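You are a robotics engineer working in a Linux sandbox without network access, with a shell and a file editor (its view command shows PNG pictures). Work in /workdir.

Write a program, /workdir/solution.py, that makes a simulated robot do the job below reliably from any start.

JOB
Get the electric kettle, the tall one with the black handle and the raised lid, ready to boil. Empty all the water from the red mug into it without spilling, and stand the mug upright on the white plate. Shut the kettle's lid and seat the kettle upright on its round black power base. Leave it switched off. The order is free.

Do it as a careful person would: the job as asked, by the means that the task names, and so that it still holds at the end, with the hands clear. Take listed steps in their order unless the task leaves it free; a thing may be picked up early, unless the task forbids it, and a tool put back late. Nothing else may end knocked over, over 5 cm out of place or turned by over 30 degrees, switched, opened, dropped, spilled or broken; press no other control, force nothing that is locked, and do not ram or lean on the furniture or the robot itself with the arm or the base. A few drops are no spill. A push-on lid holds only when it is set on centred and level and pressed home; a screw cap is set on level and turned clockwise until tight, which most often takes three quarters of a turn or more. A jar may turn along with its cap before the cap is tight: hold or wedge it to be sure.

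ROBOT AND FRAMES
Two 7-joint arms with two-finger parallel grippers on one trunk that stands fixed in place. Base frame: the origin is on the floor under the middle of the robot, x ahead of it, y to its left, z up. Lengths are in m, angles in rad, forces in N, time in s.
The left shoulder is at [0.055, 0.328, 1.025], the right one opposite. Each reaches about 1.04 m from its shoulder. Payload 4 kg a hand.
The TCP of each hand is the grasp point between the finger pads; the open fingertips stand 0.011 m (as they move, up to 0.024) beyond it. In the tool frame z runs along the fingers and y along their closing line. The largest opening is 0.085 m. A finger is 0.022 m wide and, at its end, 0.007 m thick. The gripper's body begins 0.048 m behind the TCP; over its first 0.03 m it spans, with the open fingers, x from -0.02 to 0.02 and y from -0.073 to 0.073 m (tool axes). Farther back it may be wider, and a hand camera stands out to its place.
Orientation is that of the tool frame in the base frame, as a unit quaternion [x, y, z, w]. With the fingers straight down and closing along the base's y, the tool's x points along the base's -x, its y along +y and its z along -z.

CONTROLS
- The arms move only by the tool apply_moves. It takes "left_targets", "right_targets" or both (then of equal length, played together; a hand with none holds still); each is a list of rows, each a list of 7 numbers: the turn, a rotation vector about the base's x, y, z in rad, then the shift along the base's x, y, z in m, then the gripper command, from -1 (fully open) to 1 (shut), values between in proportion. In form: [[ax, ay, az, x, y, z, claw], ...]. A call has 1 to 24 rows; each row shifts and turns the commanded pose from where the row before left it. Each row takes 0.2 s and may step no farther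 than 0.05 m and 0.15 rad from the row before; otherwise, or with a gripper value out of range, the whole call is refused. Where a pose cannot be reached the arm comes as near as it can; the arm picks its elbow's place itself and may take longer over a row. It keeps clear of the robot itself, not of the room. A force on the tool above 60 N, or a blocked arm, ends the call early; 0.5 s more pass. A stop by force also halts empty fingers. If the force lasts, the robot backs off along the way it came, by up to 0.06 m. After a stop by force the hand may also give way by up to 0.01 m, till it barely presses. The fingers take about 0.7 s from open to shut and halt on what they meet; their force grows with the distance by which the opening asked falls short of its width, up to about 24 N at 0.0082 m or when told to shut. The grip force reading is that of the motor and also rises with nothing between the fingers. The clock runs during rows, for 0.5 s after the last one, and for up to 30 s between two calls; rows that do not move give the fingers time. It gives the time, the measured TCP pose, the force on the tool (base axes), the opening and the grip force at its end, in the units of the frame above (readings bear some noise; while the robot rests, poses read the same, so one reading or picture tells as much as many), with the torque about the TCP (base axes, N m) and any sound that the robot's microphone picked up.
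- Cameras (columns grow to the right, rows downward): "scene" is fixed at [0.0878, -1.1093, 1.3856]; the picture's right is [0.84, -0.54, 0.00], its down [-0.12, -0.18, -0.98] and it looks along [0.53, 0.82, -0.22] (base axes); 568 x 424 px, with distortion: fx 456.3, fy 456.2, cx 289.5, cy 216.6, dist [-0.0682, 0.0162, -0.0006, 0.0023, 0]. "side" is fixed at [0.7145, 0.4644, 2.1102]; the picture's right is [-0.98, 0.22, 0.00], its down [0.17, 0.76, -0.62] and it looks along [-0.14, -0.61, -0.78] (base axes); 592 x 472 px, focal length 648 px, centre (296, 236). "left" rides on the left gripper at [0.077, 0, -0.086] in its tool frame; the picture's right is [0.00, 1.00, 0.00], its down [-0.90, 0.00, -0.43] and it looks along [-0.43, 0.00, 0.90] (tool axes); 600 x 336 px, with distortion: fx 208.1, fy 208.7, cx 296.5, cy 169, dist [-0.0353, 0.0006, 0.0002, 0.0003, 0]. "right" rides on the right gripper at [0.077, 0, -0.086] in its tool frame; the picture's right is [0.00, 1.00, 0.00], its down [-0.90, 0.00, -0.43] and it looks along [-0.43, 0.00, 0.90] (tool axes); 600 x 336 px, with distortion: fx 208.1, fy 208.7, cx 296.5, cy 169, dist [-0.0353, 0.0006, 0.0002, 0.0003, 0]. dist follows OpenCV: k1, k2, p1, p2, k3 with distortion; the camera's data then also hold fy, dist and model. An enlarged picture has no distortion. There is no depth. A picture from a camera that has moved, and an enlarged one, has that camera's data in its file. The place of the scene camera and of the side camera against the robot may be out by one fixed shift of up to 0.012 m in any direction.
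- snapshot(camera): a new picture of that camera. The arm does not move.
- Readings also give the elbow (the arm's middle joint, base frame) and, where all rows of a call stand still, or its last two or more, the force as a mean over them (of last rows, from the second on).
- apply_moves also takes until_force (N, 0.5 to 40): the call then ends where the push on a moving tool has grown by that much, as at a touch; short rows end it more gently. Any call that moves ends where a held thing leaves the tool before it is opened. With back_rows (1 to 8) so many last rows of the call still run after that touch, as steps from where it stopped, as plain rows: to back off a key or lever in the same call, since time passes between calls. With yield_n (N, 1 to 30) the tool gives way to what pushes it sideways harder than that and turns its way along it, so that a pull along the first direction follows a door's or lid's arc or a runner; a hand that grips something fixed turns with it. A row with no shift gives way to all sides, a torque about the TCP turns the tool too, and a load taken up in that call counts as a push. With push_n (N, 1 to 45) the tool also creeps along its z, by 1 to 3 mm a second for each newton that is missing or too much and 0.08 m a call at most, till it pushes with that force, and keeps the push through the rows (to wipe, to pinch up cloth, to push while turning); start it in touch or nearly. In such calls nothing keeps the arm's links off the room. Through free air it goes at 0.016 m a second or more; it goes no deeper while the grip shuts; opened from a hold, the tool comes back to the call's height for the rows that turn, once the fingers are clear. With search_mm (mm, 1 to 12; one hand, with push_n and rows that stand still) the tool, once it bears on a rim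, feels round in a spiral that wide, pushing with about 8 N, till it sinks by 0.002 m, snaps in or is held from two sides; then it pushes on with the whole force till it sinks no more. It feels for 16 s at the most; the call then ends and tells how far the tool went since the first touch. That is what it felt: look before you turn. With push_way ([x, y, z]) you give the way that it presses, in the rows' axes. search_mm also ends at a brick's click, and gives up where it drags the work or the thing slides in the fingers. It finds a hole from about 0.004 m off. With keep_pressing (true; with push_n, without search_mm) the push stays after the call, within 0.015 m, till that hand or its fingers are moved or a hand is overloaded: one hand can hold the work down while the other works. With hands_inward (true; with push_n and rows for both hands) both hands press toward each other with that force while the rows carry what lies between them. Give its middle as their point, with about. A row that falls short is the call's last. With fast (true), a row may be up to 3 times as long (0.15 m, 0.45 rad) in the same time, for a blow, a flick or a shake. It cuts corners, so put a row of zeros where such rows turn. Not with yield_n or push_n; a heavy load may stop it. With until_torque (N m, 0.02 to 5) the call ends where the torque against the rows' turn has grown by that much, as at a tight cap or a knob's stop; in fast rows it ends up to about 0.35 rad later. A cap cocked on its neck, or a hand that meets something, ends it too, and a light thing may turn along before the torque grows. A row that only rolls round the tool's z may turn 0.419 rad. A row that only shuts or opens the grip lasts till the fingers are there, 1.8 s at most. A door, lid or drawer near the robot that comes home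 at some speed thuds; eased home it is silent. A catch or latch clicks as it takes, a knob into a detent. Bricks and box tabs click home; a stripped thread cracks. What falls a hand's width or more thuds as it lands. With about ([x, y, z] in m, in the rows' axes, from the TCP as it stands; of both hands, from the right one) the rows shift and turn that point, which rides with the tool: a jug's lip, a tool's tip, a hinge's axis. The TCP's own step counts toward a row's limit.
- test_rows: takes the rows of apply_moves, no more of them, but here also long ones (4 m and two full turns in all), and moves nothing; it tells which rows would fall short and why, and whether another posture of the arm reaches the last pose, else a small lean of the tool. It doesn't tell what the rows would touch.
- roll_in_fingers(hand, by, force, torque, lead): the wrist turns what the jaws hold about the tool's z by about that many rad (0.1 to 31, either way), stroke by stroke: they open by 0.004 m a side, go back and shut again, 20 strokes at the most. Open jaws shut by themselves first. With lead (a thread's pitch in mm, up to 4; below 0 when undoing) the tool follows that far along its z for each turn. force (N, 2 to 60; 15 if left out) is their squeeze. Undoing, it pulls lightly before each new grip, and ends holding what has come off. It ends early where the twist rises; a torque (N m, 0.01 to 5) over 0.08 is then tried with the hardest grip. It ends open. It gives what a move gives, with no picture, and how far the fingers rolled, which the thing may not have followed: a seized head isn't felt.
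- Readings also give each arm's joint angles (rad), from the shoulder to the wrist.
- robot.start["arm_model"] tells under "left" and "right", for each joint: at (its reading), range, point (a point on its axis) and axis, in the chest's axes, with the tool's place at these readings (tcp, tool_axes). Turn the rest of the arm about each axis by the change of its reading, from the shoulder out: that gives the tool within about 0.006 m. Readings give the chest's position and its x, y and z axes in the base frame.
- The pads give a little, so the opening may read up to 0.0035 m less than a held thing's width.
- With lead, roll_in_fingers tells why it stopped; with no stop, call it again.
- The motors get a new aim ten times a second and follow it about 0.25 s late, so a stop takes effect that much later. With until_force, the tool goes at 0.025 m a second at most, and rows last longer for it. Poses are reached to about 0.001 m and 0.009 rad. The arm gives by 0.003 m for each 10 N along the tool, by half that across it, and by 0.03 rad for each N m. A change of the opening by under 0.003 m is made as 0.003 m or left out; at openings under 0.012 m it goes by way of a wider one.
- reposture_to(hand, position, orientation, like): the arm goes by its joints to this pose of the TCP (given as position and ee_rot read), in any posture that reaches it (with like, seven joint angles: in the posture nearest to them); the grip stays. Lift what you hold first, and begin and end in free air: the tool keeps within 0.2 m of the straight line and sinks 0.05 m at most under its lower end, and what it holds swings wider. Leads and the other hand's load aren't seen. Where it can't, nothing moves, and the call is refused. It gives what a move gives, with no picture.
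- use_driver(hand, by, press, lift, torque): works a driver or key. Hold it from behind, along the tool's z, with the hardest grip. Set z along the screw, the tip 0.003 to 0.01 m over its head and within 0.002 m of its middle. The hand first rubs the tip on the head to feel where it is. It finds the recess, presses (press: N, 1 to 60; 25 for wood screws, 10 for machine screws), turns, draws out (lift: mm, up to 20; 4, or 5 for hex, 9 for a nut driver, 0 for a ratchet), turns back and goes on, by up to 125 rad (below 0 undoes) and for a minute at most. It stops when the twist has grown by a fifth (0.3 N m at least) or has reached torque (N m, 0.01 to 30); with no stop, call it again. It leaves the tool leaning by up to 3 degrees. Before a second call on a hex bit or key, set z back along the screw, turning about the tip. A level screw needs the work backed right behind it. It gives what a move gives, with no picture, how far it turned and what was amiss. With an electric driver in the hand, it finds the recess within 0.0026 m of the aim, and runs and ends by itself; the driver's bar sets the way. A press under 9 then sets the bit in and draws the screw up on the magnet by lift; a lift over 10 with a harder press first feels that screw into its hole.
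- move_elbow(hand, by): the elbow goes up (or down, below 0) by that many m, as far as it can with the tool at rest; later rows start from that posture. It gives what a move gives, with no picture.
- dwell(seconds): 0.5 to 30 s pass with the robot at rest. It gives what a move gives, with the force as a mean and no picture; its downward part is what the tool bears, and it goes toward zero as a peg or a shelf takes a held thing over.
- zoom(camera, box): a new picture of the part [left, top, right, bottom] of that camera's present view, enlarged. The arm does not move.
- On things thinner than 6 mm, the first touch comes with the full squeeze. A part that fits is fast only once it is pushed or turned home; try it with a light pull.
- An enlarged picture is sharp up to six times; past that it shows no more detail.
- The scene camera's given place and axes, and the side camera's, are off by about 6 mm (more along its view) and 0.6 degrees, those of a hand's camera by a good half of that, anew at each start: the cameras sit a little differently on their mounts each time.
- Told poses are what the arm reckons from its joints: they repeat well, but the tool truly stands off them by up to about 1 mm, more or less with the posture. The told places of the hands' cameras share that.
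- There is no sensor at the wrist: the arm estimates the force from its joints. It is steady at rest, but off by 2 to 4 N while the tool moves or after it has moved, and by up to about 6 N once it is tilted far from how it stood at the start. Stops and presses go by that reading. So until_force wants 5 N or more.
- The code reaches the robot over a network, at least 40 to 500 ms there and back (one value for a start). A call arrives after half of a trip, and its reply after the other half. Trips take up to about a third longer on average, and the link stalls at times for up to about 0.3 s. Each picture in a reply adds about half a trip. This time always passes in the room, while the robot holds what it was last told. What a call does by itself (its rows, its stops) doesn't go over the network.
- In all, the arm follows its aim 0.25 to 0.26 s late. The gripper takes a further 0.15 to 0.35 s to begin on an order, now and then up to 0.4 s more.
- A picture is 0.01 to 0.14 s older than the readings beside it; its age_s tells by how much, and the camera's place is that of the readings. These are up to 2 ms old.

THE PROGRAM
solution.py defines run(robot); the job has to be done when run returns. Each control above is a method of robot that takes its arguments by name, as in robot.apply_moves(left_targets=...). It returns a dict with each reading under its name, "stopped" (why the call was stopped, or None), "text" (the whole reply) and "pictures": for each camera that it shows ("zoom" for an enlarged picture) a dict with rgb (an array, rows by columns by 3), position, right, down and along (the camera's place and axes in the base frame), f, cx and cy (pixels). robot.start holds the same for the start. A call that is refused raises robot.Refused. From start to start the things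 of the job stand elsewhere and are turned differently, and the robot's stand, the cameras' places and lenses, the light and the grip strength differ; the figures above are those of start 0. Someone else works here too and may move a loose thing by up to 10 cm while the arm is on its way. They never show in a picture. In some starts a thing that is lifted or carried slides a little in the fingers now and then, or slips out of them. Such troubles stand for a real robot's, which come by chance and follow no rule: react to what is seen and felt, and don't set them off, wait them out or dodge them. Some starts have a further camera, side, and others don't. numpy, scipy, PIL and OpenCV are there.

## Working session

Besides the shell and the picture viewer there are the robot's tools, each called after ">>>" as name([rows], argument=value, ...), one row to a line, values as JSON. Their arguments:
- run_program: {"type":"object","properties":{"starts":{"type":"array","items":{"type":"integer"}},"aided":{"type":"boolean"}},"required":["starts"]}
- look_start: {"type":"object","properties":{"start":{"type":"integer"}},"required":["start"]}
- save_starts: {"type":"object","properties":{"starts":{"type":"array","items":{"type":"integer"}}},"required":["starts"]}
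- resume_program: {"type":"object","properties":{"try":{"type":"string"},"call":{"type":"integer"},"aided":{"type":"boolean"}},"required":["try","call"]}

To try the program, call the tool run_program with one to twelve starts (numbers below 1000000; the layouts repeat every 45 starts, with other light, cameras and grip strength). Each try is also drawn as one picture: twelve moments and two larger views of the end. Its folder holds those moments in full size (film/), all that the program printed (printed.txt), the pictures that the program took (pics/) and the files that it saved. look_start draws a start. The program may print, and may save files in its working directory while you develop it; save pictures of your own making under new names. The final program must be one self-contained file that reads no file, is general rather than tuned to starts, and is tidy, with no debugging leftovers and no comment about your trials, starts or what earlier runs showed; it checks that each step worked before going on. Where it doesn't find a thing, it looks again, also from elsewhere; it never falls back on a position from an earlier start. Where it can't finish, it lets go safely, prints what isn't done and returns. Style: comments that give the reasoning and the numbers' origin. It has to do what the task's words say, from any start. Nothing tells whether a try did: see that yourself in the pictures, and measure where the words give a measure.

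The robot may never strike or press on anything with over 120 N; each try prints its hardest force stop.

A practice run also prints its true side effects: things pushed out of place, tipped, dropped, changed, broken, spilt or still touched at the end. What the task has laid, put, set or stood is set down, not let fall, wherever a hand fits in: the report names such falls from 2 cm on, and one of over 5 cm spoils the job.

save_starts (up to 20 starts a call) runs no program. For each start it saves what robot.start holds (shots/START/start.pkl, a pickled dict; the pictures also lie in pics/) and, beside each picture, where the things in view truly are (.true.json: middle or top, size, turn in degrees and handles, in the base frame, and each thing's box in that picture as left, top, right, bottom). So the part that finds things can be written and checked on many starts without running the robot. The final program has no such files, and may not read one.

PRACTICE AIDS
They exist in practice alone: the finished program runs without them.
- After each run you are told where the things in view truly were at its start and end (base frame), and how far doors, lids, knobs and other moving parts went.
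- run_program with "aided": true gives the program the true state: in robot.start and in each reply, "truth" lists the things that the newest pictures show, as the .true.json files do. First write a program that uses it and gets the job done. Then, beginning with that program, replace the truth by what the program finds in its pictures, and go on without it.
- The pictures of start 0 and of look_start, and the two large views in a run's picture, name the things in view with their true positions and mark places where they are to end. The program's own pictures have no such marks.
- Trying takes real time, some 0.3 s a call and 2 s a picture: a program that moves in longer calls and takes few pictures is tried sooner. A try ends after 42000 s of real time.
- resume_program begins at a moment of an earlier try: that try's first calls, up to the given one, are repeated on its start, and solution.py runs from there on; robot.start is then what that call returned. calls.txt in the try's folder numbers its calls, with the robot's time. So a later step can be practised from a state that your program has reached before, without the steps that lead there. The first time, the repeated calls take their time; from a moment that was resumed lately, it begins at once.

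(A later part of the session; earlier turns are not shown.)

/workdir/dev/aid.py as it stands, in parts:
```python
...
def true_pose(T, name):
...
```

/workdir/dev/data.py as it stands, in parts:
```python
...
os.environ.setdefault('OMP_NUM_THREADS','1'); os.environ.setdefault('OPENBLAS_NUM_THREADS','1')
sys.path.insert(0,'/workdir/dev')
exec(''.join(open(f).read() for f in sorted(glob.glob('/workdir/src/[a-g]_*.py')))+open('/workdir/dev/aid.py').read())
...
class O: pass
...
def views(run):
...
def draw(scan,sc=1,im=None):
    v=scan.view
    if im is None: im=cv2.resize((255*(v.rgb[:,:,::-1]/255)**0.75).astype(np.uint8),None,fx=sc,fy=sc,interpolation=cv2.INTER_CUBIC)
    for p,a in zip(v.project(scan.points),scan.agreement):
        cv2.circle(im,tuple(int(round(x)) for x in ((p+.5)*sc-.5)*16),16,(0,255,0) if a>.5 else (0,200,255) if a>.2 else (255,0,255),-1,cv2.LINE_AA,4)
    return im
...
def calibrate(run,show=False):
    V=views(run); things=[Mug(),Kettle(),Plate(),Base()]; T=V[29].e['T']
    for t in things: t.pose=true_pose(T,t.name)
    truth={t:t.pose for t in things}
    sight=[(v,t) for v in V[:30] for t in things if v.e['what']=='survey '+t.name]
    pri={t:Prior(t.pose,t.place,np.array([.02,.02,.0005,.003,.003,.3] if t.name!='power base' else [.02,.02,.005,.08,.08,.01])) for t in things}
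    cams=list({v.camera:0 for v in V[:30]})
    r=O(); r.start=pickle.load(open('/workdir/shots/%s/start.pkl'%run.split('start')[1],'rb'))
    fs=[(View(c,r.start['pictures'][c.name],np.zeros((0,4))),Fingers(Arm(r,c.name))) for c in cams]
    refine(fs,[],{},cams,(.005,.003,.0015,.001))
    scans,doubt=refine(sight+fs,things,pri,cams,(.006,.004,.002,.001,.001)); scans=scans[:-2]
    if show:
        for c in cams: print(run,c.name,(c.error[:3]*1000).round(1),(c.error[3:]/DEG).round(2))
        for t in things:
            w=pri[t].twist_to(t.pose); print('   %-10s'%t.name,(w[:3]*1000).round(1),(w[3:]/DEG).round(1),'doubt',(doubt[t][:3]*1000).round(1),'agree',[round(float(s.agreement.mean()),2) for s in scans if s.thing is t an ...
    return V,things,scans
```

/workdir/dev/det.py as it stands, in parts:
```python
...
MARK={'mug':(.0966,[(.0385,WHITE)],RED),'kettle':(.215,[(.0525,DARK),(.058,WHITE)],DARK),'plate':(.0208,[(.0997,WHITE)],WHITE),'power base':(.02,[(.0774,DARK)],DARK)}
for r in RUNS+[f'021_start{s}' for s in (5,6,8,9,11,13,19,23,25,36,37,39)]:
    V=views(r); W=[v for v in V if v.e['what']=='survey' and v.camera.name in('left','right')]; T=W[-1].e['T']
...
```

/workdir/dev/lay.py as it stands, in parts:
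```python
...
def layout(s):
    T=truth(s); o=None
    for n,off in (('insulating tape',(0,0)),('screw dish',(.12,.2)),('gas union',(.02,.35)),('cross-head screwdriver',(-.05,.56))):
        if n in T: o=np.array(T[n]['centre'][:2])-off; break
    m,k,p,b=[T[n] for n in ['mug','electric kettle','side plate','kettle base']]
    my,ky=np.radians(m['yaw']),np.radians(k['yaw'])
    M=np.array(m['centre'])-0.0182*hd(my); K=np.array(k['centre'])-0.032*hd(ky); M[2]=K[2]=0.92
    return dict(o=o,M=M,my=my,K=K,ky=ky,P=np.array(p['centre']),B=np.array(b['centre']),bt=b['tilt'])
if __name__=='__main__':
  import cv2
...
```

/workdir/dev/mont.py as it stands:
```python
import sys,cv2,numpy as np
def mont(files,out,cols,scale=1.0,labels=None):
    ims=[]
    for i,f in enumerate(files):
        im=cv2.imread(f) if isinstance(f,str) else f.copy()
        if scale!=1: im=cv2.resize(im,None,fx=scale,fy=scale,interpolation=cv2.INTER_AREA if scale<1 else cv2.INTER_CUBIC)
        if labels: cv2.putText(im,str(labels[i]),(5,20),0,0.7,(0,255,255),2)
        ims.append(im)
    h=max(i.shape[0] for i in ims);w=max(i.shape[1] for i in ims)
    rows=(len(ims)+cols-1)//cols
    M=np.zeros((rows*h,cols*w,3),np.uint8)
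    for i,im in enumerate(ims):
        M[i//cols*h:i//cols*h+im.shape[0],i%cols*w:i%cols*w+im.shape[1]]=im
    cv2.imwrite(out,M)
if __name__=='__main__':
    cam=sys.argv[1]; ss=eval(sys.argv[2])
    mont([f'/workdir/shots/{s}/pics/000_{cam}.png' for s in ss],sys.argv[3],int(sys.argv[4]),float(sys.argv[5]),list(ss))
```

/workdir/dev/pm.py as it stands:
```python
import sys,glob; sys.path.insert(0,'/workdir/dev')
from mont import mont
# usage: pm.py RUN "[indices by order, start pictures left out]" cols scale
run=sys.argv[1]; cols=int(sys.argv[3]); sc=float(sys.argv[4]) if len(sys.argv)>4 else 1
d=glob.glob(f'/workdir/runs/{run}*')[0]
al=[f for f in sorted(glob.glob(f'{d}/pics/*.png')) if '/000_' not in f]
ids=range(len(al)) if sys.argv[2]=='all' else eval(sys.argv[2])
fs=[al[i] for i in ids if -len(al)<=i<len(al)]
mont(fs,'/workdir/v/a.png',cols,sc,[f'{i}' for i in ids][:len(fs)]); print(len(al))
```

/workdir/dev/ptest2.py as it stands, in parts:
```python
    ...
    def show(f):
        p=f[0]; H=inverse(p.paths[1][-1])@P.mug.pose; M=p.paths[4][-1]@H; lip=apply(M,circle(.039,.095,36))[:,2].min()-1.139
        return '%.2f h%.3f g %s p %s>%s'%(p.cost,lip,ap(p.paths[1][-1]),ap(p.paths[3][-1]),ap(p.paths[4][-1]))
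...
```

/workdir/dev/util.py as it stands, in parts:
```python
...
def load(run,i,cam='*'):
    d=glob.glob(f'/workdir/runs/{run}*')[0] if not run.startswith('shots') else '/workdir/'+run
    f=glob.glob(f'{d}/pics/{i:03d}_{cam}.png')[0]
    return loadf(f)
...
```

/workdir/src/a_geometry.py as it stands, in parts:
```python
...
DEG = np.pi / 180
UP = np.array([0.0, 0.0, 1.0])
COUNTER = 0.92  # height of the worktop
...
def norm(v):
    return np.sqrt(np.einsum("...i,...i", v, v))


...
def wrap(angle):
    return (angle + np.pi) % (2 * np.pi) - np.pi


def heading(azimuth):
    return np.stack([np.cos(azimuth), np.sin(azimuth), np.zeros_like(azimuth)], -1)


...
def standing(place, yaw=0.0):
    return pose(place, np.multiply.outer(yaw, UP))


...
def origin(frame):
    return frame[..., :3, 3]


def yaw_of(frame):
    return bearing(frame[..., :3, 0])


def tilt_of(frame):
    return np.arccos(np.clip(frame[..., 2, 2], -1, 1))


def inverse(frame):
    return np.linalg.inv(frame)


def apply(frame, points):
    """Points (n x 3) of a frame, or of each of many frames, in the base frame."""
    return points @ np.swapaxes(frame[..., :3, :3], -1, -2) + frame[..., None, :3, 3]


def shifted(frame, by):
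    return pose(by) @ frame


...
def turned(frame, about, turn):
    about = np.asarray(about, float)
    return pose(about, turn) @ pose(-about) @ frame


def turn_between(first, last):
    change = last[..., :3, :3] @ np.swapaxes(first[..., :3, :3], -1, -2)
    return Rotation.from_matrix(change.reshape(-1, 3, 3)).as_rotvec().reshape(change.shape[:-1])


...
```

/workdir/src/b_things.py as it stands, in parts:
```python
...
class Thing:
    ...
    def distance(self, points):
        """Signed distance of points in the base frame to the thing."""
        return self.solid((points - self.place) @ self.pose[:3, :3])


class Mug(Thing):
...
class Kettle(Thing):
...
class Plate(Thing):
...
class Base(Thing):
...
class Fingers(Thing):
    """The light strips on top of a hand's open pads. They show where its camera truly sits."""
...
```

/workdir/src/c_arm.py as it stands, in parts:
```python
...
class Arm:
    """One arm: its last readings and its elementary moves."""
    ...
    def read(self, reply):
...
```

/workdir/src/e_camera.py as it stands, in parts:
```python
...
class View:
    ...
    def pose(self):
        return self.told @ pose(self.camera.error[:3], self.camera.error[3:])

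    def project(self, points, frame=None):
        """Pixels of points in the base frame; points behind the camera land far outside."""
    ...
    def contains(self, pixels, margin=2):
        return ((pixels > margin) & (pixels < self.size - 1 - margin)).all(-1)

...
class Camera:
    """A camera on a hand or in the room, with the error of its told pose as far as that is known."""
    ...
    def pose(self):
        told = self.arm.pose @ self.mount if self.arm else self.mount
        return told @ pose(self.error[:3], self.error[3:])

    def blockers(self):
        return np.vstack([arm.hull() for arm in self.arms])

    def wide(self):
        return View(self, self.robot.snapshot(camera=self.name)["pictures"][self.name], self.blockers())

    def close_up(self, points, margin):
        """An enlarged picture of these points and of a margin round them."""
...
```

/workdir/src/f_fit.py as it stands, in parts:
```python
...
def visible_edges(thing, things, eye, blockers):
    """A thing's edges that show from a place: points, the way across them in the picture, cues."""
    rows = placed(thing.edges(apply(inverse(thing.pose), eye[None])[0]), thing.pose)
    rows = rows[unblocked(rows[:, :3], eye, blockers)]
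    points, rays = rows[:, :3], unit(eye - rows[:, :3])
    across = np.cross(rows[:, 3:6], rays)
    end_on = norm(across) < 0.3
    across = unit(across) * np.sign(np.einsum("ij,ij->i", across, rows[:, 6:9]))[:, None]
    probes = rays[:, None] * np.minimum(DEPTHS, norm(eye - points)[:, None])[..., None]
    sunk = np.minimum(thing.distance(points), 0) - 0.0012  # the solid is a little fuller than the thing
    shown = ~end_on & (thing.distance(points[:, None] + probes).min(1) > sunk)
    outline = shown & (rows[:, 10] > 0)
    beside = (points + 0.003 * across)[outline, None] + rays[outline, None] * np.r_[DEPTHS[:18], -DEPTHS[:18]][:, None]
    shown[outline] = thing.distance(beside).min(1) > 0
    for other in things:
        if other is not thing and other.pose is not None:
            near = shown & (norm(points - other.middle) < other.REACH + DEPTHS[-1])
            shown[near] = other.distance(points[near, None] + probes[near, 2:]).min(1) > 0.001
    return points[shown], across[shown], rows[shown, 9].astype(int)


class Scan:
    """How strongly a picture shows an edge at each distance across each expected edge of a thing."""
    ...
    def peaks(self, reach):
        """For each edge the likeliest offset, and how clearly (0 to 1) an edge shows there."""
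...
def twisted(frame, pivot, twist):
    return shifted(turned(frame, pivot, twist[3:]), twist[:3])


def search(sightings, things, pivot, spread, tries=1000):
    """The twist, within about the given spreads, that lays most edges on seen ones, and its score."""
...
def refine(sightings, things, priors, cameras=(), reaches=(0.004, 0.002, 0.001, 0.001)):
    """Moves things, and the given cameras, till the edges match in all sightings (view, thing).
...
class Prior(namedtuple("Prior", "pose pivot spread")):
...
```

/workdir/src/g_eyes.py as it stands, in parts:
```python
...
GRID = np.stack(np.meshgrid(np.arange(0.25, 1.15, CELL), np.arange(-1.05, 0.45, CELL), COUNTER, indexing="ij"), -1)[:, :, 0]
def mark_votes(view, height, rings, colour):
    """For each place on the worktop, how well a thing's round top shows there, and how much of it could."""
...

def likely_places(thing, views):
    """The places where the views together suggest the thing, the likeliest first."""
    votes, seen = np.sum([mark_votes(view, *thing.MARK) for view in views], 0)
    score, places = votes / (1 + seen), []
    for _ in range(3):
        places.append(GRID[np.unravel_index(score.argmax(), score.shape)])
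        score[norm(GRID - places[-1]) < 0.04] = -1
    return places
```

View /workdir/v/a.png

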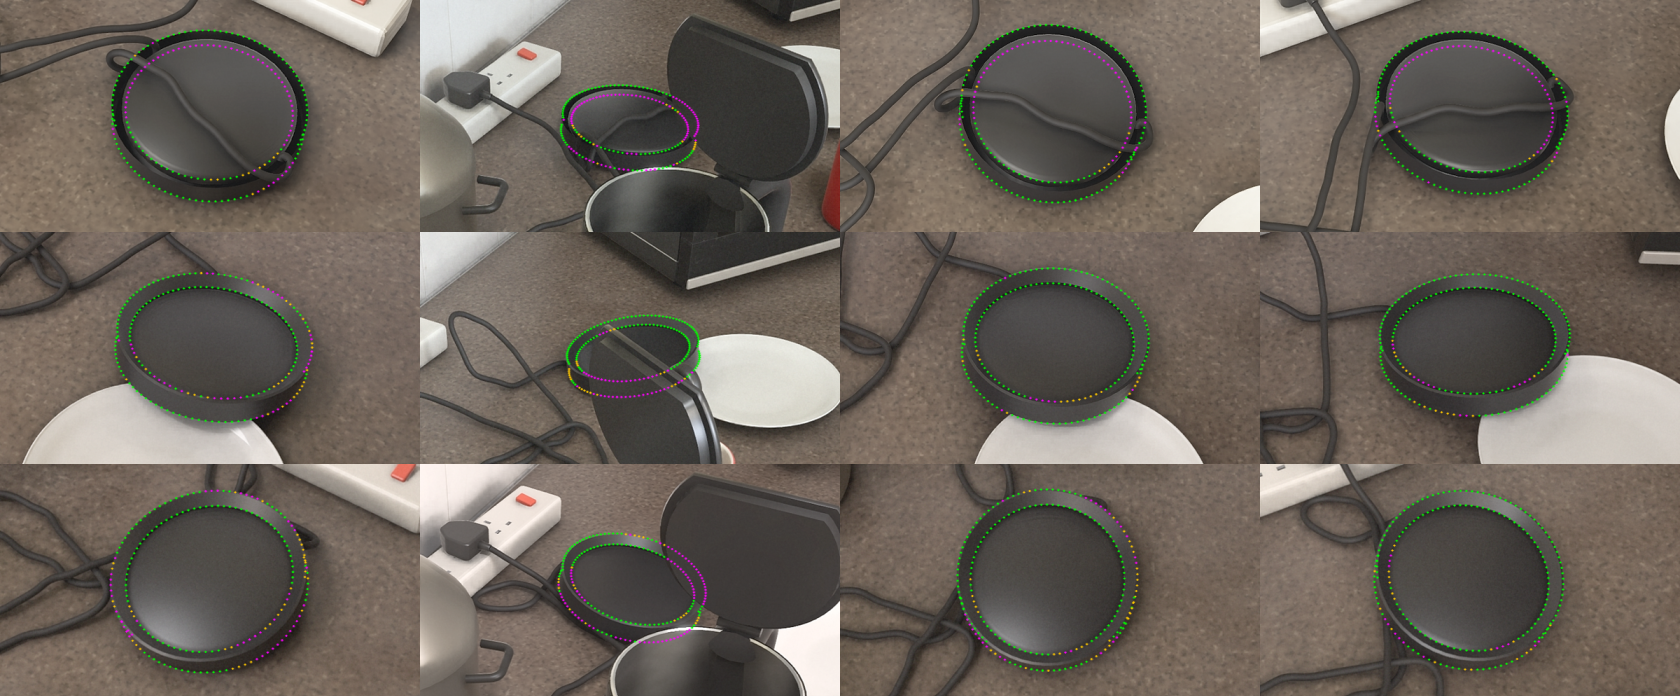

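```bash
cd /workdir && python3 - <<'E'
s=open('src/f_fit.py').read()
a=s.index('    for other in things:'); b=s.index('    return points[shown]')
s=s[:a]+'''    for other in things:
        if other is not thing and other.pose is not None:
            nearest = np.einsum("ij,ij->i", other.middle - points, rays)[:, None]
            near = shown & (norm(points + nearest * rays - other.middle) < other.REACH)
            depths = np.clip(nearest + np.linspace(-1, 1, 48) * other.REACH, 0.01, norm(eye - points)[:, None])
            shown[near] = other.distance(points[near, None] + rays[near, None] * depths[near, :, None]).min(1) > 0.001
'''+s[b:]
open('src/f_fit.py','w').write(s)
s=open('src/g_eyes.py').read()
a=s.index('def likely_places')
s=s[:a]+'''def likely_places(votes):
    """The three places that the summed votes of some views favour, the likeliest first."""
    score, places = votes[0] / (1 + votes[1]), []
    for _ in range(3):
        places.append(GRID[np.unravel_index(score.argmax(), score.shape)])
        score[norm(GRID - places[-1]) < 0.04] = -1
    return places


def spreads(across, up=1e-4, tilt=1e-4, yaw=1e-4):
    return np.array([across, across, up, tilt, tilt, yaw])


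def agreement(scans):
    """The share of the expected edges that the pictures show, and how many were expected."""
    values = np.concatenate([scan.agreement for scan in scans] + [[]])
    return values.sum() / max(len(values), 1), len(values)


class Eyes:
    """Keeps the things' poses up to date."""

    SURE = 0.42  # a true fit finds over half of its edges, a false one under a third

    def __init__(self, robot, arms, things):
        self.arms, self.things = arms, things
        self.mug, self.kettle, self.plate, self.base = things
        self.cameras = [Camera(robot, name, arms) for name in robot.start["pictures"]]
        self.hands = {camera.arm: camera for camera in self.cameras if camera.arm}
        self.fingers = [(camera.first, Fingers(arm)) for arm, camera in self.hands.items()]
        refine(self.fingers, [], {}, list(self.hands.values()), (0.005, 0.003, 0.0015, 0.001))
        self.calibrated = False
        self.votes, self.sightings = {}, {}

    def trusted(self):
        return [camera for camera in self.cameras if camera.trusted]

    def close_ups(self, thing, cameras, margin):
        """Enlarged pictures of a thing from those cameras that see enough of it."""
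        sightings = []
        for camera in cameras:
            points = visible_edges(thing, self.things, origin(camera.pose), camera.blockers())[0]
            points = points[camera.first.contains(camera.first.project(points, camera.pose))]
            if len(points) >= 25:
                sightings.append((camera.close_up(points, margin), thing))
        return sightings

    def prior(self, thing):
        """How freely a standing thing may lie: the base may rest on its cord, a vessel on a rim."""
        raised_up = thing is not self.plate and any(
            other.pose is not None and norm((thing.place - other.place)[:2]) < other.RADIUS + thing.RADIUS - 0.005
            for other in (self.plate, self.base))
        if raised_up:
            return Prior(thing.pose, thing.place, spreads(0.01, 0.005, 0.07, 0.2))
        return Prior(standing(thing.place * [1, 1, 0] + COUNTER * UP, yaw_of(thing.pose)), thing.place * [1, 1, 0] + COUNTER * UP,
                     spreads(0.01, 0.0005, 0.003, 0.2))

    def shift(self, thing, sightings, pivot, spread, tries=1000):
        twist, score = search(sightings, self.things, pivot, spread, tries)
        thing.pose = twisted(thing.pose, pivot, twist)
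        return score

    def spin(self, thing, sightings):
        """Tries the handle at every side; the present side is kept unless another is clearly better."""
        before, tried = thing.pose, []
        for turn in np.arange(18) * 20 * DEG:
            thing.pose = before @ standing([0, 0, 0], turn)
            score = self.shift(thing, sightings, thing.place, spreads(0.003, yaw=0.12), 100)
            tried.append((score + 8 * (turn == 0), thing.pose))
        thing.pose = max(tried, key=lambda pair: pair[0])[1]

    def settle(self, thing, sightings, across, spin):
        """Fits a standing thing that is within about so far of its pose."""
        prior = self.prior(thing)
        thing.pose = prior.pose
        self.shift(thing, sightings, prior.pivot, np.minimum(prior.spread, spreads(across, 1, 1, 0.08)))
        if spin and thing.HANDLE is not None:
            self.spin(thing, sightings)
        return agreement(refine(sightings, self.things, {thing: self.prior(thing)})[0])

    # A hunt gathers votes over several views, and close-ups of the favourite places.

    def hunt(self, things):
        self.votes = {thing: 0 for thing in things}
        self.sightings = {thing: [] for thing in things}

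    def glance(self, cameras):
        for view in [camera.wide() for camera in cameras]:
            for thing in self.votes:
                self.votes[thing] = self.votes[thing] + np.array(mark_votes(view, *thing.MARK))
        for thing, votes in self.votes.items():
            thing.pose = standing(likely_places(votes)[0])
        for thing in self.votes:
            self.sightings[thing] += self.close_ups(thing, cameras, 0.06)

    def identify(self, thing):
        """Whether one of the favourite places holds the thing."""
        for rank, place in enumerate(likely_places(self.votes[thing])):
            thing.pose = standing(place)
            sightings = self.close_ups(thing, self.trusted(), 0.06) if rank else self.sightings[thing]
            if sightings:
                self.shift(thing, sightings, place, spreads(0.012))
                share, count = self.settle(thing, sightings, 0.004, True)
                if share > self.SURE and count > 50:
                    return True
        return False

    def calibrate(self):
        """Moves cameras and things till all views agree; then takes in the room's cameras too."""
        for thing, sightings in self.sightings.items():
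            self.shift(thing, sightings, thing.place, spreads(0.012))
            if thing is self.kettle:
                self.spin(thing, sightings)
        sightings = sum(self.sightings.values(), self.fingers)
        refine(sightings, self.things, {thing: self.prior(thing) for thing in self.things},
               list(self.hands.values()), (0.006, 0.004, 0.002, 0.001, 0.001))
        for camera in self.cameras:
            if not camera.arm:
                self.enlist(camera)

    def enlist(self, camera):
        """Finds a room camera's error from the things, whose poses the hands' cameras have given."""
        sightings = [pair for thing in self.things for pair in self.close_ups(thing, [camera], 0.06)]
        if len(sightings) < 3:
            return
        pivot = np.mean([thing.place for thing in self.things], 0)
        twist, _ = search(sightings, self.things, pivot, np.array([0.013] * 3 + [0.008] * 3), 2000)
        seen_from = inverse(camera.mount) @ inverse(twisted(np.eye(4), pivot, twist)) @ camera.pose
        camera.error = np.r_[origin(seen_from), turn_between(np.eye(4), seen_from)]
        scans, _ = refine(sightings, self.things, {}, [camera], (0.004, 0.002, 0.001, 0.001))
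        camera.trusted = agreement(scans)[0] > self.SURE
        for view, thing in sightings if camera.trusted else []:
            self.sightings[thing].append((view, thing))
'''
open('src/g_eyes.py','w').write(s)
E
cat > dev/sv.py <<'E'
import sys; sys.path.insert(0,'/workdir/dev')
from data import *
ALL=[f'021_start{s}' for s in (5,6,8,9,11,13,19,23,25,36,37,39)]
def replay(r):
    V=views(r); T=V[-1].e['T']; things=[Mug(),Kettle(),Plate(),Base()]
    rb=O(); rb.start=pickle.load(open('/workdir/shots/%s/start.pkl'%r.split('start')[1],'rb'))
    arms=[Arm(rb,'right'),Arm(rb,'left')]; E=Eyes(rb,arms,things); cams={c.name:c for c in E.cameras}
    for v in V: v.camera=cams[v.camera.name]
    E.hunt(things)
    for t in things:
        E.votes[t]=sum(np.array(mark_votes(v,*t.MARK)) for v in V if v.camera.arm and v.e['what']=='survey'); t.pose=standing(likely_places(E.votes[t])[0])
        E.sightings[t]=[(v,t) for v in V if v.camera.arm and v.e['what']=='survey '+t.name]
    E.close_ups=lambda t,cs,m:[(v,t) for v in V if v.camera in cs and v.e['what']=='survey '+t.name]
    return E,V,T,things
if __name__=='__main__':
  for r in [ALL[i] for i in eval(sys.argv[1])]:
    E,V,T,things=replay(r); t0=time.time(); E.calibrate(); t1=time.time(); out=''
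    for t in things:
        ok=E.identify(t); ag=E.settle(t,E.sightings[t],.002,False)
        tr=true_pose(T,t.name); d=(t.place-origin(tr))*1000
        out+=' | %s %s %s a%.2f%s'%(t.name[:2],d.round(1)[:3 if t.name=='power base' else 2],'%.0f'%(wrap(yaw_of(t.pose)-yaw_of(tr))/DEG) if t.HANDLE is not None else 't%.0f/%d'%(tilt_of(t.pose)/DEG,T['kettle base']['tilt']) if t.name=='power base' else '',ag[0],'' if ok else ' FAIL')
    print(r[9:].ljust(3),out,'%.1f %.1f'%(t1-t0,time.time()-t1),flush=True)
    for c in E.cameras:
        if not c.arm:
            S=[(v,t) for v in V for t in things if v.camera is c and v.e['what']=='survey '+t.name]; sc,_=refine(S,things,{},[c],(.001,))
            print('       ',c.name,c.trusted,(c.error[:3]*1000).round(0),(c.error[3:]/DEG).round(1),['%s %.2f'%(s.thing.name[:2],s.agreement.mean()) for s in sc])
E
python3 dev/sv.py "range(0,12,2)" > v/o1.txt & python3 dev/sv.py "range(1,12,2)" > v/o2.txt; wait; cat v/o1.txt v/o2.txt | cut -c1-170
```

```text
5    | mu [-0.4 -0.8] -0 a0.81 | ke [ 0.  -1.5] 1 a0.79 | pl [-0.8 -0.3]  a0.99 | po [-1.6 -0.6  0.7] t0/0 a0.66 4.3 8.9
        scene True [-1.  7. 17.] [-0.5  0.2  0.5] ['mu 0.84', 'ke 0.80', 'pl 0.99', 'po 0.65']
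        side True [-8.  2.  4.] [-0.5  0.3 -0.4] ['mu 0.82', 'ke 0.87', 'pl 0.99', 'po 0.70']
8    | mu [ 0.6 -0.4] -0 a0.79 | ke [ 1.3 -0.4] -0 a0.76 | pl [0.9 0.1]  a0.92 | po [ 0.2 -0.9  0.8] t1/0 a0.68 3.9 7.8
        scene True [-2.  1. -6.] [-0.5 -0.4  0.1] ['mu 0.87', 'ke 0.85', 'pl 0.98', 'po 0.73']
        side True [-1.  2. -1.] [-0.2 -0.2  0. ] ['mu 0.76', 'ke 0.78', 'pl 0.81', 'po 0.69']
11   | mu [ 1.4 -1.4] 0 a0.79 | ke [ 2.3 -1.7] -0 a0.78 | pl [ 1.9 -0.6]  a0.97 | po [ 1.7 -1.1  1.5] t0/0 a0.59 4.2 9.0
        scene True [ 6.  4. -8.] [-0.4 -0.1  0.4] ['mu 0.77', 'ke 0.79', 'pl 0.98', 'po 0.57']
        side True [ 7. -2.  1.] [-0.   0.1  0.4] ['mu 0.75', 'ke 0.83', 'pl 0.97', 'po 0.57']
19   | mu [0.4 0.4] 0 a0.77 | ke [-0.2  1.2] 0 a0.80 | pl [0.5 1.5]  a0.98 | po [-0.1  1.5  0.4] t0/0 a0.72 4.2 8.7
        scene True [ 4. -3. -3.] [0.4 0.6 0.3] ['mu 0.72', 'ke 0.77', 'pl 0.96', 'po 0.68']
        side True [-4.  2.  5.] [-0.5 -0.2  0.1] ['mu 0.87', 'ke 0.84', 'pl 0.99', 'po 0.80']
25   | mu [-0.5  0.3] -0 a0.79 | ke [-0.1  0.2] 0 a0.71 | pl [-0.4  0.7]  a0.97 | po [-0.6 -0.2  0.3] t0/0 a0.66 3.9 6.7
        scene True [-4. -5. -2.] [-0.2  0.1 -0.3] ['mu 0.77', 'ke 0.76', 'pl 0.98', 'po 0.71']
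        side True [-2.  7. -3.] [0.  0.2 0.2] ['mu 0.88', 'ke 0.80', 'pl 0.98', 'po 0.73']
37   | mu [-0.   0.7] -0 a0.71 | ke [1.1 0.5] 1 a0.78 | pl [1.  1.4]  a0.97 | po [0.1 1.4 1.4] t0/0 a0.59 4.4 9.7
        scene True [ 5. -1.  9.] [ 0.2 -0.1 -0.2] ['mu 0.63', 'ke 0.83', 'pl 0.98', 'po 0.64']
        side True [10. -3. -2.] [-0.2 -0.4 -0.3] ['mu 0.72', 'ke 0.79', 'pl 0.98', 'po 0.56']
6    | mu [0.  0.6] 0 a0.79 | ke [0.4 0.2] -0 a0.81 | pl [-0.4  0.9]  a0.98 | po [-0.8  0.2  0.6] t0/0 a0.72 4.2 8.7
        scene True [-0. -4.  6.] [-0.4 -0.2 -0.3] ['mu 0.77', 'ke 0.77', 'pl 0.98', 'po 0.55']
        side True [ 1.  3. -6.] [-0.1  0.3  0.1] ['mu 0.86', 'ke 0.80', 'pl 0.99', 'po 0.79']
9    | mu [1.6 0.4] 1 a0.75 | ke [0.5 0.9] 0 a0.70 | pl [2.  1.2]  a0.96 | po [1.3 1.5 1.4] t0/0 a0.55 3.1 5.7
        scene False [-1.  1. -3.] [0.  0.1 0. ] ['ke 0.19', 'po 0.22']
        side True [ 6. -1. -1.] [ 0.3 -0.  -0. ] ['mu 0.87', 'ke 0.87', 'pl 0.99', 'po 0.67']
13   | mu [ 0.2 -0.1] -0 a0.83 | ke [-0.2  0.4] -0 a0.78 | pl [-0.4  0.3]  a0.98 | po [ 0.2  0.2 -0.1] t5/5 a0.69 4.1 9.0
        scene True [  4.  -3. -13.] [ 0.1 -0.1  0.6] ['mu 0.83', 'ke 0.83', 'pl 0.99', 'po 0.73']
        side True [8. 4. 3.] [ 0.   0.4 -0.6] ['mu 0.83', 'ke 0.84', 'pl 0.98', 'po 0.70']
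23   | mu [-0.6  0.8] 0 a0.84 | ke [0.2 0.7] 0 a0.81 | pl [-0.6  0.9]  a0.98 | po [-0.7  1.   0.3] t3/177 a0.54 4.5 9.0
        scene True [1. 1. 1.] [0.5 0.3 0.4] ['mu 0.82', 'ke 0.86', 'pl 0.98', 'po 0.57']
        side True [ 4.  4. -6.] [0.1 0.3 0.2] ['mu 0.85', 'ke 0.87', 'pl 0.99', 'po 0.46']
36   | mu [-0.2 -0.1] 0 a0.83 | ke [ 1.  -0.2] -0 a0.80 | pl [-1.7 -0.8]  a0.97 | po [-3.5 -2.2  1.4] t10/10 a0.73 3.1 5.5
        scene False [ 1. -0.  1.] [-0.1 -0.1  0. ] ['mu 0.86', 'ke 0.53']
        side True [2. 5. 3.] [-0.   0.2  0.3] ['mu 0.83', 'ke 0.88', 'pl 0.99', 'po 0.72']
39   | mu [-0.8 -1.6] 0 a0.83 | ke [-0.7 -1.7] -0 a0.79 | pl [-1.4 -1. ]  a0.98 | po [ 0.3 -1.7  0.8] t9/10 a0.63 3.3 7.5
        scene True [ 3. -2.  6.] [ 0.  -0.3 -0.5] ['mu 0.79', 'ke 0.88', 'pl 0.98', 'po 0.69']
        side True [ 3. -3. -6.] [-0.2  0.2 -0.2] ['mu 0.87', 'ke 0.86', 'pl 0.98', 'po 0.69']
```

```bash
cd /workdir && cat > dev/sv2.py <<'E'
import sys; sys.path.insert(0,'/workdir/dev')
from sv import *
rng=np.random.default_rng(1)
for r in [ALL[i] for i in eval(sys.argv[1])]:
    E,V,T,things=replay(r); E.calibrate()
    for t in things:
        E.settle(t,E.sightings[t],.002,t.name=='mug'); good=t.pose; S=E.sightings[t][:2]+E.sightings[t][4:]; out=''
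        for d in (.01,.015,.02,.03,.04,.06,.1):
            t.pose=shifted(good,d*heading(rng.uniform(0,6.3)))@standing([0,0,0],rng.normal()*.1); t0=time.time()
            sh,n=E.settle(t,S,.008,False); e=norm(t.place-origin(good))*1000
            out+=' %d:%.2f/%d%s'%(d*1000,sh,n,'' if e<2 else ' (%.0f)'%e)
        t.pose=good; print(r[9:],t.name[:3],out,'%.1fs'%(time.time()-t0),flush=True)
E
python3 dev/sv2.py "[0,3,9]" > v/o1.txt & python3 dev/sv2.py "[2,7,10]" > v/o2.txt; wait; cat v/o1.txt v/o2.txt | cut -c1-170
```

```text
5 mug  10:0.81/305 15:0.81/305 20:0.81/305 30:0.81/305 40:0.09/346 (40) 60:0.07/351 (63) 100:0.09/194 (102) 0.2s
5 ket  10:0.81/1349 15:0.81/1349 20:0.81/1349 30:0.81/1349 40:0.23/1373 (26) 60:0.17/1371 (36) 100:0.24/1196 (113) 0.5s
5 pla  10:0.99/478 15:0.99/477 20:0.99/478 30:0.99/478 40:0.99/478 60:0.07/418 (50) 100:0.07/420 (85) 0.1s
5 pow  10:0.68/756 15:0.68/756 20:0.68/754 30:0.69/757 40:0.42/754 (12) 60:0.21/771 (26) 100:0.13/589 (99) 0.1s
9 mug  10:0.77/304 15:0.77/304 20:0.77/304 30:0.77/304 40:0.77/304 60:0.08/339 (56) 100:0.06/183 (100) 0.2s
9 ket  10:0.77/1279 15:0.77/1279 20:0.77/1279 30:0.77/1279 40:0.77/1279 60:0.21/1285 (41) 100:0.20/1234 (94) 0.5s
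9 pla  10:0.97/315 15:0.97/315 20:0.97/316 30:0.97/315 40:0.97/315 60:0.07/285 (51) 100:0.08/304 (86) 0.1s
9 pow  10:0.58/579 15:0.58/577 20:0.58/578 30:0.58/579 40:0.31/585 (16) 60:0.22/584 (44) 100:0.12/447 (81) 0.1s
36 mug  10:0.83/260 15:0.83/260 20:0.83/260 30:0.83/260 40:0.83/260 60:0.08/232 (74) 100:0.08/221 (83) 0.2s
36 ket  10:0.82/1303 15:0.82/1303 20:0.82/1303 30:0.82/1303 40:0.82/1303 60:0.25/1294 (64) 100:0.21/1135 (110) 0.4s
36 pla  10:0.97/296 15:0.97/297 20:0.97/296 30:0.97/295 40:0.97/295 60:0.11/344 (46) 100:0.09/263 (100) 0.1s
36 pow  10:0.71/521 15:0.70/520 20:0.70/520 30:0.50/517 (11) 40:0.42/525 (13) 60:0.14/527 (46) 100:0.16/426 (105) 0.1s
8 mug  10:0.77/301 15:0.77/301 20:0.77/301 30:0.77/301 40:0.06/272 (39) 60:0.06/322 (60) 100:0.04/287 (94) 0.2s
8 ket  10:0.77/1542 15:0.77/1542 20:0.77/1542 30:0.77/1542 40:0.23/1497 (15) 60:0.17/1598 (51) 100:0.20/1375 (109) 0.5s
8 pla  10:0.90/382 15:0.90/384 20:0.90/382 30:0.90/382 40:0.90/383 60:0.06/334 (49) 100:0.05/268 (89) 0.1s
8 pow  10:0.70/718 15:0.69/717 20:0.70/720 30:0.70/721 40:0.35/736 (7) 60:0.17/650 (55) 100:0.11/506 (115) 0.1s
23 mug  10:0.85/415 15:0.84/415 20:0.84/415 30:0.85/415 40:0.11/392 (29) 60:0.09/386 (74) 100:0.05/351 (81) 0.2s
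23 ket  10:0.83/1574 15:0.83/1574 20:0.83/1574 30:0.83/1574 40:0.83/1574 60:0.23/1387 (75) 100:0.18/1364 (109) 0.4s
23 pla  10:0.98/412 15:0.98/412 20:0.98/413 30:0.98/413 40:0.98/411 60:0.07/375 (54) 100:0.07/380 (96) 0.1s
23 pow  10:0.52/746 15:0.51/748 20:0.51/747 30:0.53/748 40:0.29/766 (13) 60:0.15/703 (48) 100:0.11/644 (81) 0.2s
37 mug  10:0.70/446 15:0.70/446 20:0.70/446 30:0.70/446 40:0.12/445 (34) 60:0.08/235 (73) 100:0.04/171 (99) 0.2s
37 ket  10:0.78/1680 15:0.78/1679 20:0.78/1679 30:0.78/1679 40:0.78/1679 60:0.20/1678 (41) 100:0.17/1570 (110) 0.7s
37 pla  10:0.97/365 15:0.97/365 20:0.97/365 30:0.97/365 40:0.97/365 60:0.06/384 (54) 100:0.06/286 (91) 0.1s
37 pow  10:0.58/779 15:0.58/781 20:0.58/780 30:0.58/781 40:0.28/780 (12) 60:0.15/781 (41) 100:0.09/578 (117) 0.2s
```

```bash
cd /workdir && python3 - <<'E'
s=open('src/g_eyes.py').read()
a=s.index('    def prior(self'); b=s.index('    def shift(')
s=s[:a]+'''    def prior(self, thing):
        """How freely a standing thing may lie: the base may rest on its cord, a vessel on either dish."""
        propped = thing is self.base or thing is not self.plate and any(
            norm((thing.place - dish.place)[:2]) < dish.RADIUS + thing.RADIUS - 0.005 for dish in (self.plate, self.base))
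        if propped:
            return Prior(thing.pose, thing.place, spreads(0.01, 0.005, 0.07, 0.2))
        place = thing.place * [1, 1, 0] + COUNTER * UP
        return Prior(standing(place, yaw_of(thing.pose)), place, spreads(0.01, 0.0005, 0.003, 0.2))

'''+s[b:]
a=s.index('    def settle(self'); b=s.index('    # A hunt gathers')
s=s[:a]+'''    def settle(self, thing, sightings, spin=False):
        """Fits a standing thing that is within about 0.03 m of its pose; says whether it is there."""
        for _ in range(3):
            prior = self.prior(thing)
            thing.pose = prior.pose
            self.shift(thing, sightings, prior.pivot, np.minimum(prior.spread, spreads(0.008, 1, 1, 0.08)))
            if norm(thing.place - prior.pivot) < 0.006:
                break
        if spin and thing.HANDLE is not None:
            self.spin(thing, sightings)
        share, count = agreement(refine(sightings, self.things, {thing: self.prior(thing)})[0])
        return share > self.SURE and count > 40

    def follow(self, arm, sightings):
        """Fits a held thing, which may have slid, or sagged about the grip; says whether it is there."""
        thing, grip, best = arm.load, origin(arm.pose), (0, None)
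        expected = arm.pose @ arm.hold
        for sag in np.array([0, 12, 24, -12]) * DEG:
            thing.pose = turned(expected, grip, -sag * expected[:3, 1])
            for spread in (spreads(0.004, 0.006, 0.08, 0.1), spreads(0.002, 0.002, 0.04, 0.04)):
                self.shift(thing, sightings, grip, spread)
            prior = Prior(expected, grip, spreads(0.004, 0.008, 0.15, 0.15))
            share, _ = agreement(refine(sightings, self.things, {thing: prior})[0])
            best = max(best, (share, thing.pose), key=lambda pair: pair[0])
            if share > self.SURE + 0.15:
                break
        thing.pose = best[1] if best[0] > self.SURE else expected
        arm.hold = inverse(arm.pose) @ thing.pose
        return best[0] > self.SURE

    def look(self, thing, spin=False):
        """Updates a thing's pose from where the cameras are; says whether the thing was seen."""
        sightings = self.close_ups(thing, self.trusted(), 0.035)
        for arm in self.arms:
            if arm.load is thing:
                return bool(sightings) and self.follow(arm, sightings)
        before = thing.pose
        if sightings and self.settle(thing, sightings, spin):
            return True
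        self.hunt([thing])
        self.glance(self.trusted())
        if self.identify(thing):
            return True
        thing.pose = before
        return False

    def lid_raised(self):
        """Looks whether the kettle's lid is up or down, by which of the two has more edges to show."""
        kettle, found = self.kettle, {}
        kettle.lid = Kettle.RAISED
        sightings = self.close_ups(kettle, self.trusted(), 0.035)
        for kettle.lid in (Kettle.RAISED, 0):
            scans = [Scan(view, kettle, self.things, 0.004) for view, _ in sightings]
            found[kettle.lid] = sum((clear * (np.abs(offsets) < 0.003) - 0.4).sum()
                                    for offsets, clear in (scan.peaks(0.002) for scan in scans))
        kettle.lid = max(found, key=found.get)
        return kettle.lid > 0

'''+s[b:]
s=s.replace('''                share, count = self.settle(thing, sightings, 0.004, True)
                if share > self.SURE and count > 50:
                    return True
''','''                if self.settle(thing, sightings, spin=True):
                    return True
''')
open('src/g_eyes.py','w').write(s)
E
cat > dev/held.py <<'E'
import sys; sys.path.insert(0,'/workdir/dev')
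from data import *
ims=[]
for r in sys.argv[1].split(','):
    V=views(r); things=[Mug(),Kettle(),Plate(),Base()]
    rb=O(); rb.start=pickle.load(open('/workdir/shots/%s/start.pkl'%r.split('start')[1],'rb'))
    arms=[Arm(rb,'right'),Arm(rb,'left')]; E=Eyes(rb,arms,things); cams={c.name:c for c in E.cameras}
    if not r.startswith('019'):
        V2,_,_=calibrate(r)
        for v in V2[:30]: cams[v.camera.name].error=v.camera.error
    for v in V: v.camera=cams[v.camera.name]
    groups={}
    for v in V:
        e=v.e; ld=e['arms']['right'][3]
        if ld==e['what']==sys.argv[2]: groups.setdefault(e['arms']['right'][0].tobytes(),[]).append(v)
    arm=arms[0]; first=True
    for G in groups.values():
        e=G[0].e; t=[x for x in things if x.name==e['what']][0]
        for x in things: x.pose=e['guess'][x.name]
        things[1].lid=e['T']['kettle lid']['now']*DEG; arm.pose=e['arms']['right'][0]; arm.load=t
        if first: arm.hold=inverse(arm.pose)@t.pose; first=False
        h=arm.hold; t0=time.time(); S=[(v,t) for v in G]; ok=E.follow(arm,S); dt=time.time()-t0
        sc,db=refine(S,things,{t:Prior(t.pose,origin(arm.pose),spreads(.004,.008,.15,.15))},(),(.001,))
        m=G[-1].e['T']['mug' if t.name=='mug' else 'electric kettle']; c=apply(t.pose,np.array([[.0182,0,.0475] if t.name=='mug' else [.032,0,.111]]))[0]
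        print(r,ok,[(s.view.camera.name[0],len(s.points),round(float(s.agreement.mean()),2)) for s in sc if len(s.points)],'err',((c-m['centre'])*1000).round(1),'tilt %.0f/%d'%(tilt_of(t.pose)/DEG,m['tilt']),'yaw %.0f/%d'%(yaw_of(t.pose)/DEG,m['yaw']),'chg %.0f'%(norm(turn_between(h,arm.hold))/DEG),'%.1fs'%dt)
        ims+=[draw(s) for s in sc]
mont(ims[:int(sys.argv[3])],'/workdir/v/a.png',4,0.65)
E
python3 dev/held.py 019_start4,019_start1,019_start2 mug 16
```

```text
019_start4 True [('l', 21, 0.84)] err [ 3.4  1.7 16.5] tilt 11/11 yaw -82/-79 chg 10 0.3s
019_start4 True [('l', 93, 0.86)] err [0.9 1.5 1.2] tilt 10/10 yaw -81/-79 chg 18 0.1s
019_start4 True [('l', 95, 0.77)] err [ 0.8 -0.7  1.1] tilt 11/11 yaw -101/-99 chg 2 0.1s
019_start4 True [('l', 129, 0.77)] err [ 0.7 -0.8  1.2] tilt 60/59 yaw -94/-93 chg 2 0.1s
019_start4 True [('l', 35, 0.63)] err [0.3 0.4 3.1] tilt 115/114 yaw 57/58 chg 1 0.0s
019_start4 True [('l', 95, 0.81)] err [ 1.2 -0.6  0.6] tilt 11/11 yaw -99/-99 chg 1 0.1s
019_start4 True [('l', 92, 0.83)] err [ 1.4 -1.5  0.9] tilt 11/11 yaw -94/-93 chg 0 0.1s
019_start1 True [('l', 17, 0.7)] err [2.4 2.1 1. ] tilt 1/3 yaw -56/-53 chg 1 0.1s
019_start1 True [('l', 99, 0.85)] err [ 2.4 -0.6 -0.9] tilt 3/3 yaw -52/-53 chg 4 0.1s
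019_start1 True [('l', 111, 0.82)] err [2.5 0.9 0. ] tilt 14/13 yaw -25/-25 chg 11 0.1s
019_start1 True [('l', 131, 0.76)] err [2.2 1.7 0.5] tilt 60/60 yaw -20/-20 chg 1 0.1s
019_start1 True [('l', 87, 0.84)] err [1.7 1.3 1.5] tilt 114/114 yaw 137/136 chg 0 0.1s
019_start1 True [('l', 108, 0.85)] err [ 1.4  1.1 -0.1] tilt 21/20 yaw -25/-25 chg 7 0.1s
019_start1 True [('l', 69, 0.5)] err [ 1.7  0.3 -0.3] tilt 21/20 yaw -75/-75 chg 0 0.3s
019_start2 True [('l', 18, 0.92)] err [2.9 6.2 0.9] tilt 7/7 yaw -26/-15 chg 6 0.1s
019_start2 True [('l', 117, 0.84)] err [ 3.   0.2 -0.8] tilt 6/6 yaw -15/-15 chg 9 0.1s
019_start2 True [('l', 120, 0.8)] err [ 3.6 -0.8 -1.7] tilt 8/6 yaw -15/-17 chg 4 0.1s
019_start2 True [('l', 125, 0.74)] err [1.9 3.6 0.9] tilt 60/60 yaw -1/-1 chg 4 0.1s
019_start2 True [('l', 67, 0.65)] err [2.8 1.3 0.2] tilt 116/116 yaw 78/79 chg 2 0.1s
019_start2 True [('l', 117, 0.77)] err [ 1.7  2.2 -1. ] tilt 7/6 yaw -22/-22 chg 1 0.1s
019_start2 True [('l', 81, 0.86)] err [ 3.   0.5 -0.4] tilt 7/6 yaw -82/-82 chg 0 0.1s
```

View /workdir/v/a.png

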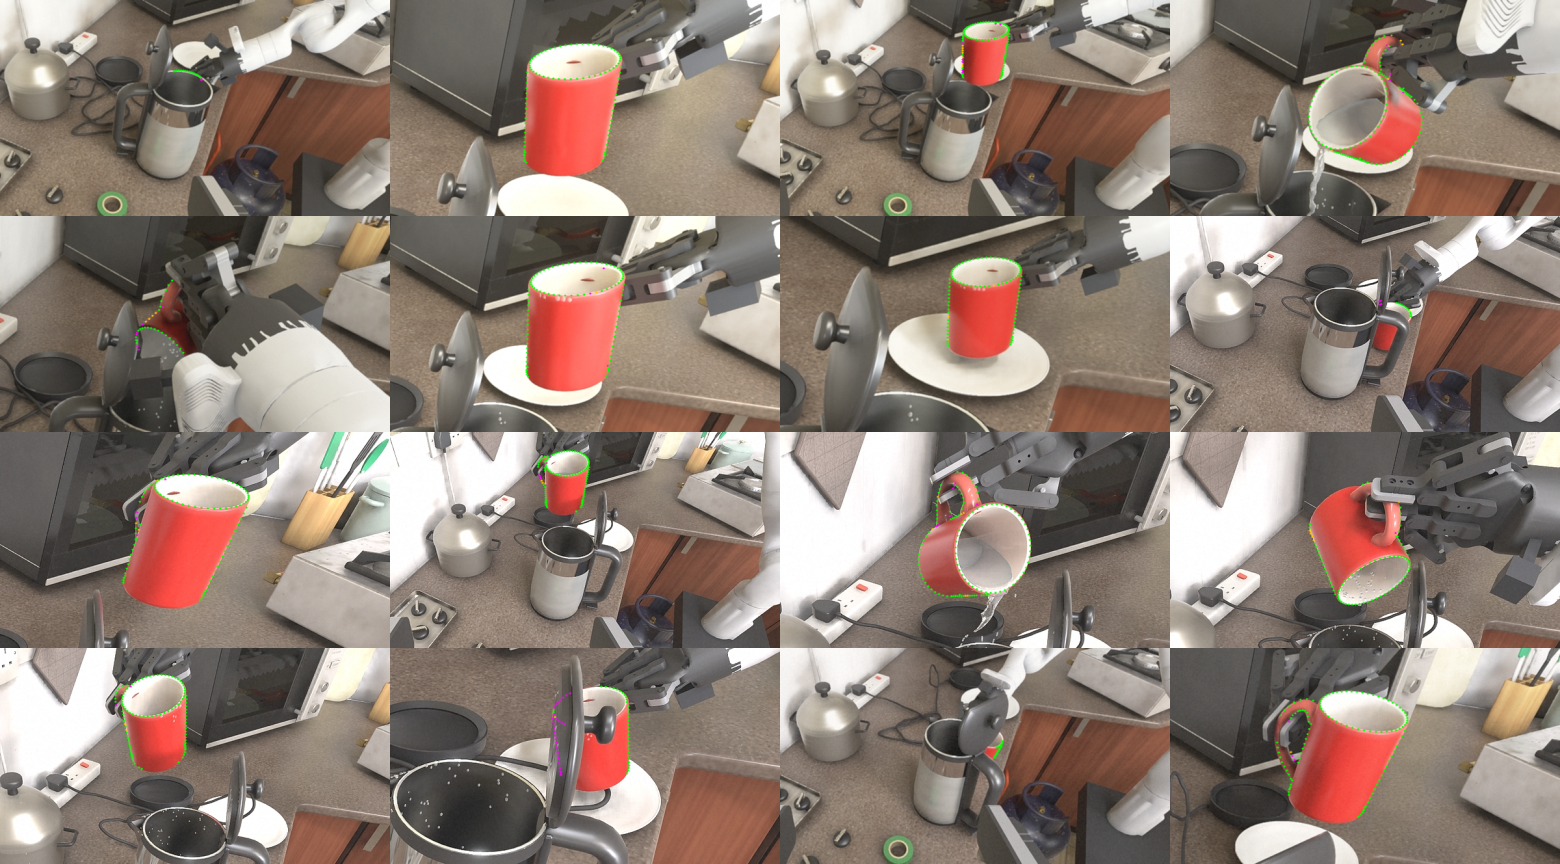

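```bash
cd /workdir && python3 - <<'E'
import sys; sys.path.insert(0,'/workdir/dev')
from data import *
for r in ('019_start4','018_start2','018_start4'):
    V=views(r); print(r,[(i,v.e['side'][0],v.e['what'][:3],v.e['arms']['right'][3]) for i,v in enumerate(V) if i>=(30 if r[2]=='8' else 0) and v.e['side']=='right'])
E
python3 dev/pm.py 019_start4 "range(0,12)" 4 0.6
```

```text
019_start4 []
018_start2 [(30, 'r', 'mug', None), (32, 'r', 'ket', None), (34, 'r', 'mug', None), (36, 'r', 'mug', None), (38, 'r', 'mug', None), (40, 'r', 'mug', 'mug'), (43, 'r', 'mug', 'mug'), (45, 'r', 'ket', 'mug'), (47, 'r', 'mug', 'mug'), (49, 'r', 'mug', 'mug'), (51, 'r', 'mug', 'mug'), (54, 'r', 'mug', 'mug'), (56, 'r', 'pla', 'mug'), (58, 'r', 'mug', None), (60, 'r', 'pla', None), (63, 'r', 'ket', None), (65, 'r', 'ket', None), (67, 'r', 'ket', None), (69, 'r', 'ket', None), (71, 'r', 'pow', None), (73, 'r', 'mug', None), (75, 'r', 'ket', None), (77, 'r', 'ket', None), (79, 'r', 'ket', None), (81, 'r', 'ket', 'kettle'), (83, 'r', 'ket', 'kettle'), (85, 'r', 'ket', 'kettle'), (88, 'r', 'ket', 'kettle'), (90, 'r', 'pow', 'kettle'), (92, 'r', 'ket', 'kettle'), (94, 'r', 'pow', 'kettle'), (96, 'r', 'ket', 'kettle'), (98, 'r', 'ket', None)]
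018_start4 [(30, 'r', 'mug', None), (32, 'r', 'ket', None), (34, 'r', 'mug', None), (36, 'r', 'mug', None), (38, 'r', 'mug', None), (40, 'r', 'mug', 'mug'), (42, 'r', 'ket', 'mug'), (44, 'r', 'mug', 'mug'), (46, 'r', 'ket', 'mug'), (48, 'r', 'mug', 'mug'), (50, 'r', 'mug', 'mug'), (52, 'r', 'mug', 'mug'), (55, 'r', 'mug', 'mug'), (57, 'r', 'pla', 'mug'), (59, 'r', 'mug', None), (61, 'r', 'pla', None), (63, 'r', 'ket', None), (65, 'r', 'ket', None), (67, 'r', 'ket', None), (69, 'r', 'ket', None), (71, 'r', 'ket', None), (75, 'r', 'ket', None), (77, 'r', 'ket', None), (79, 'r', 'ket', None), (81, 'r', 'ket', None), (83, 'r', 'pow', None), (85, 'r', 'mug', None), (87, 'r', 'ket', None), (89, 'r', 'ket', None), (91, 'r', 'ket', None), (93, 'r', 'ket', 'kettle'), (95, 'r', 'ket', 'kettle'), (97, 'r', 'ket', 'kettle'), (99, 'r', 'pow', 'kettle'), (101, 'r', 'ket', 'kettle'), (103, 'r', 'pow', 'kettle'), (105, 'r', 'ket', 'kettle'), (107, 'r', 'pow', 'kettle'), (109, 'r', 'ket', 'kettle'), (111, 'r', 'ket', None)]
11
```

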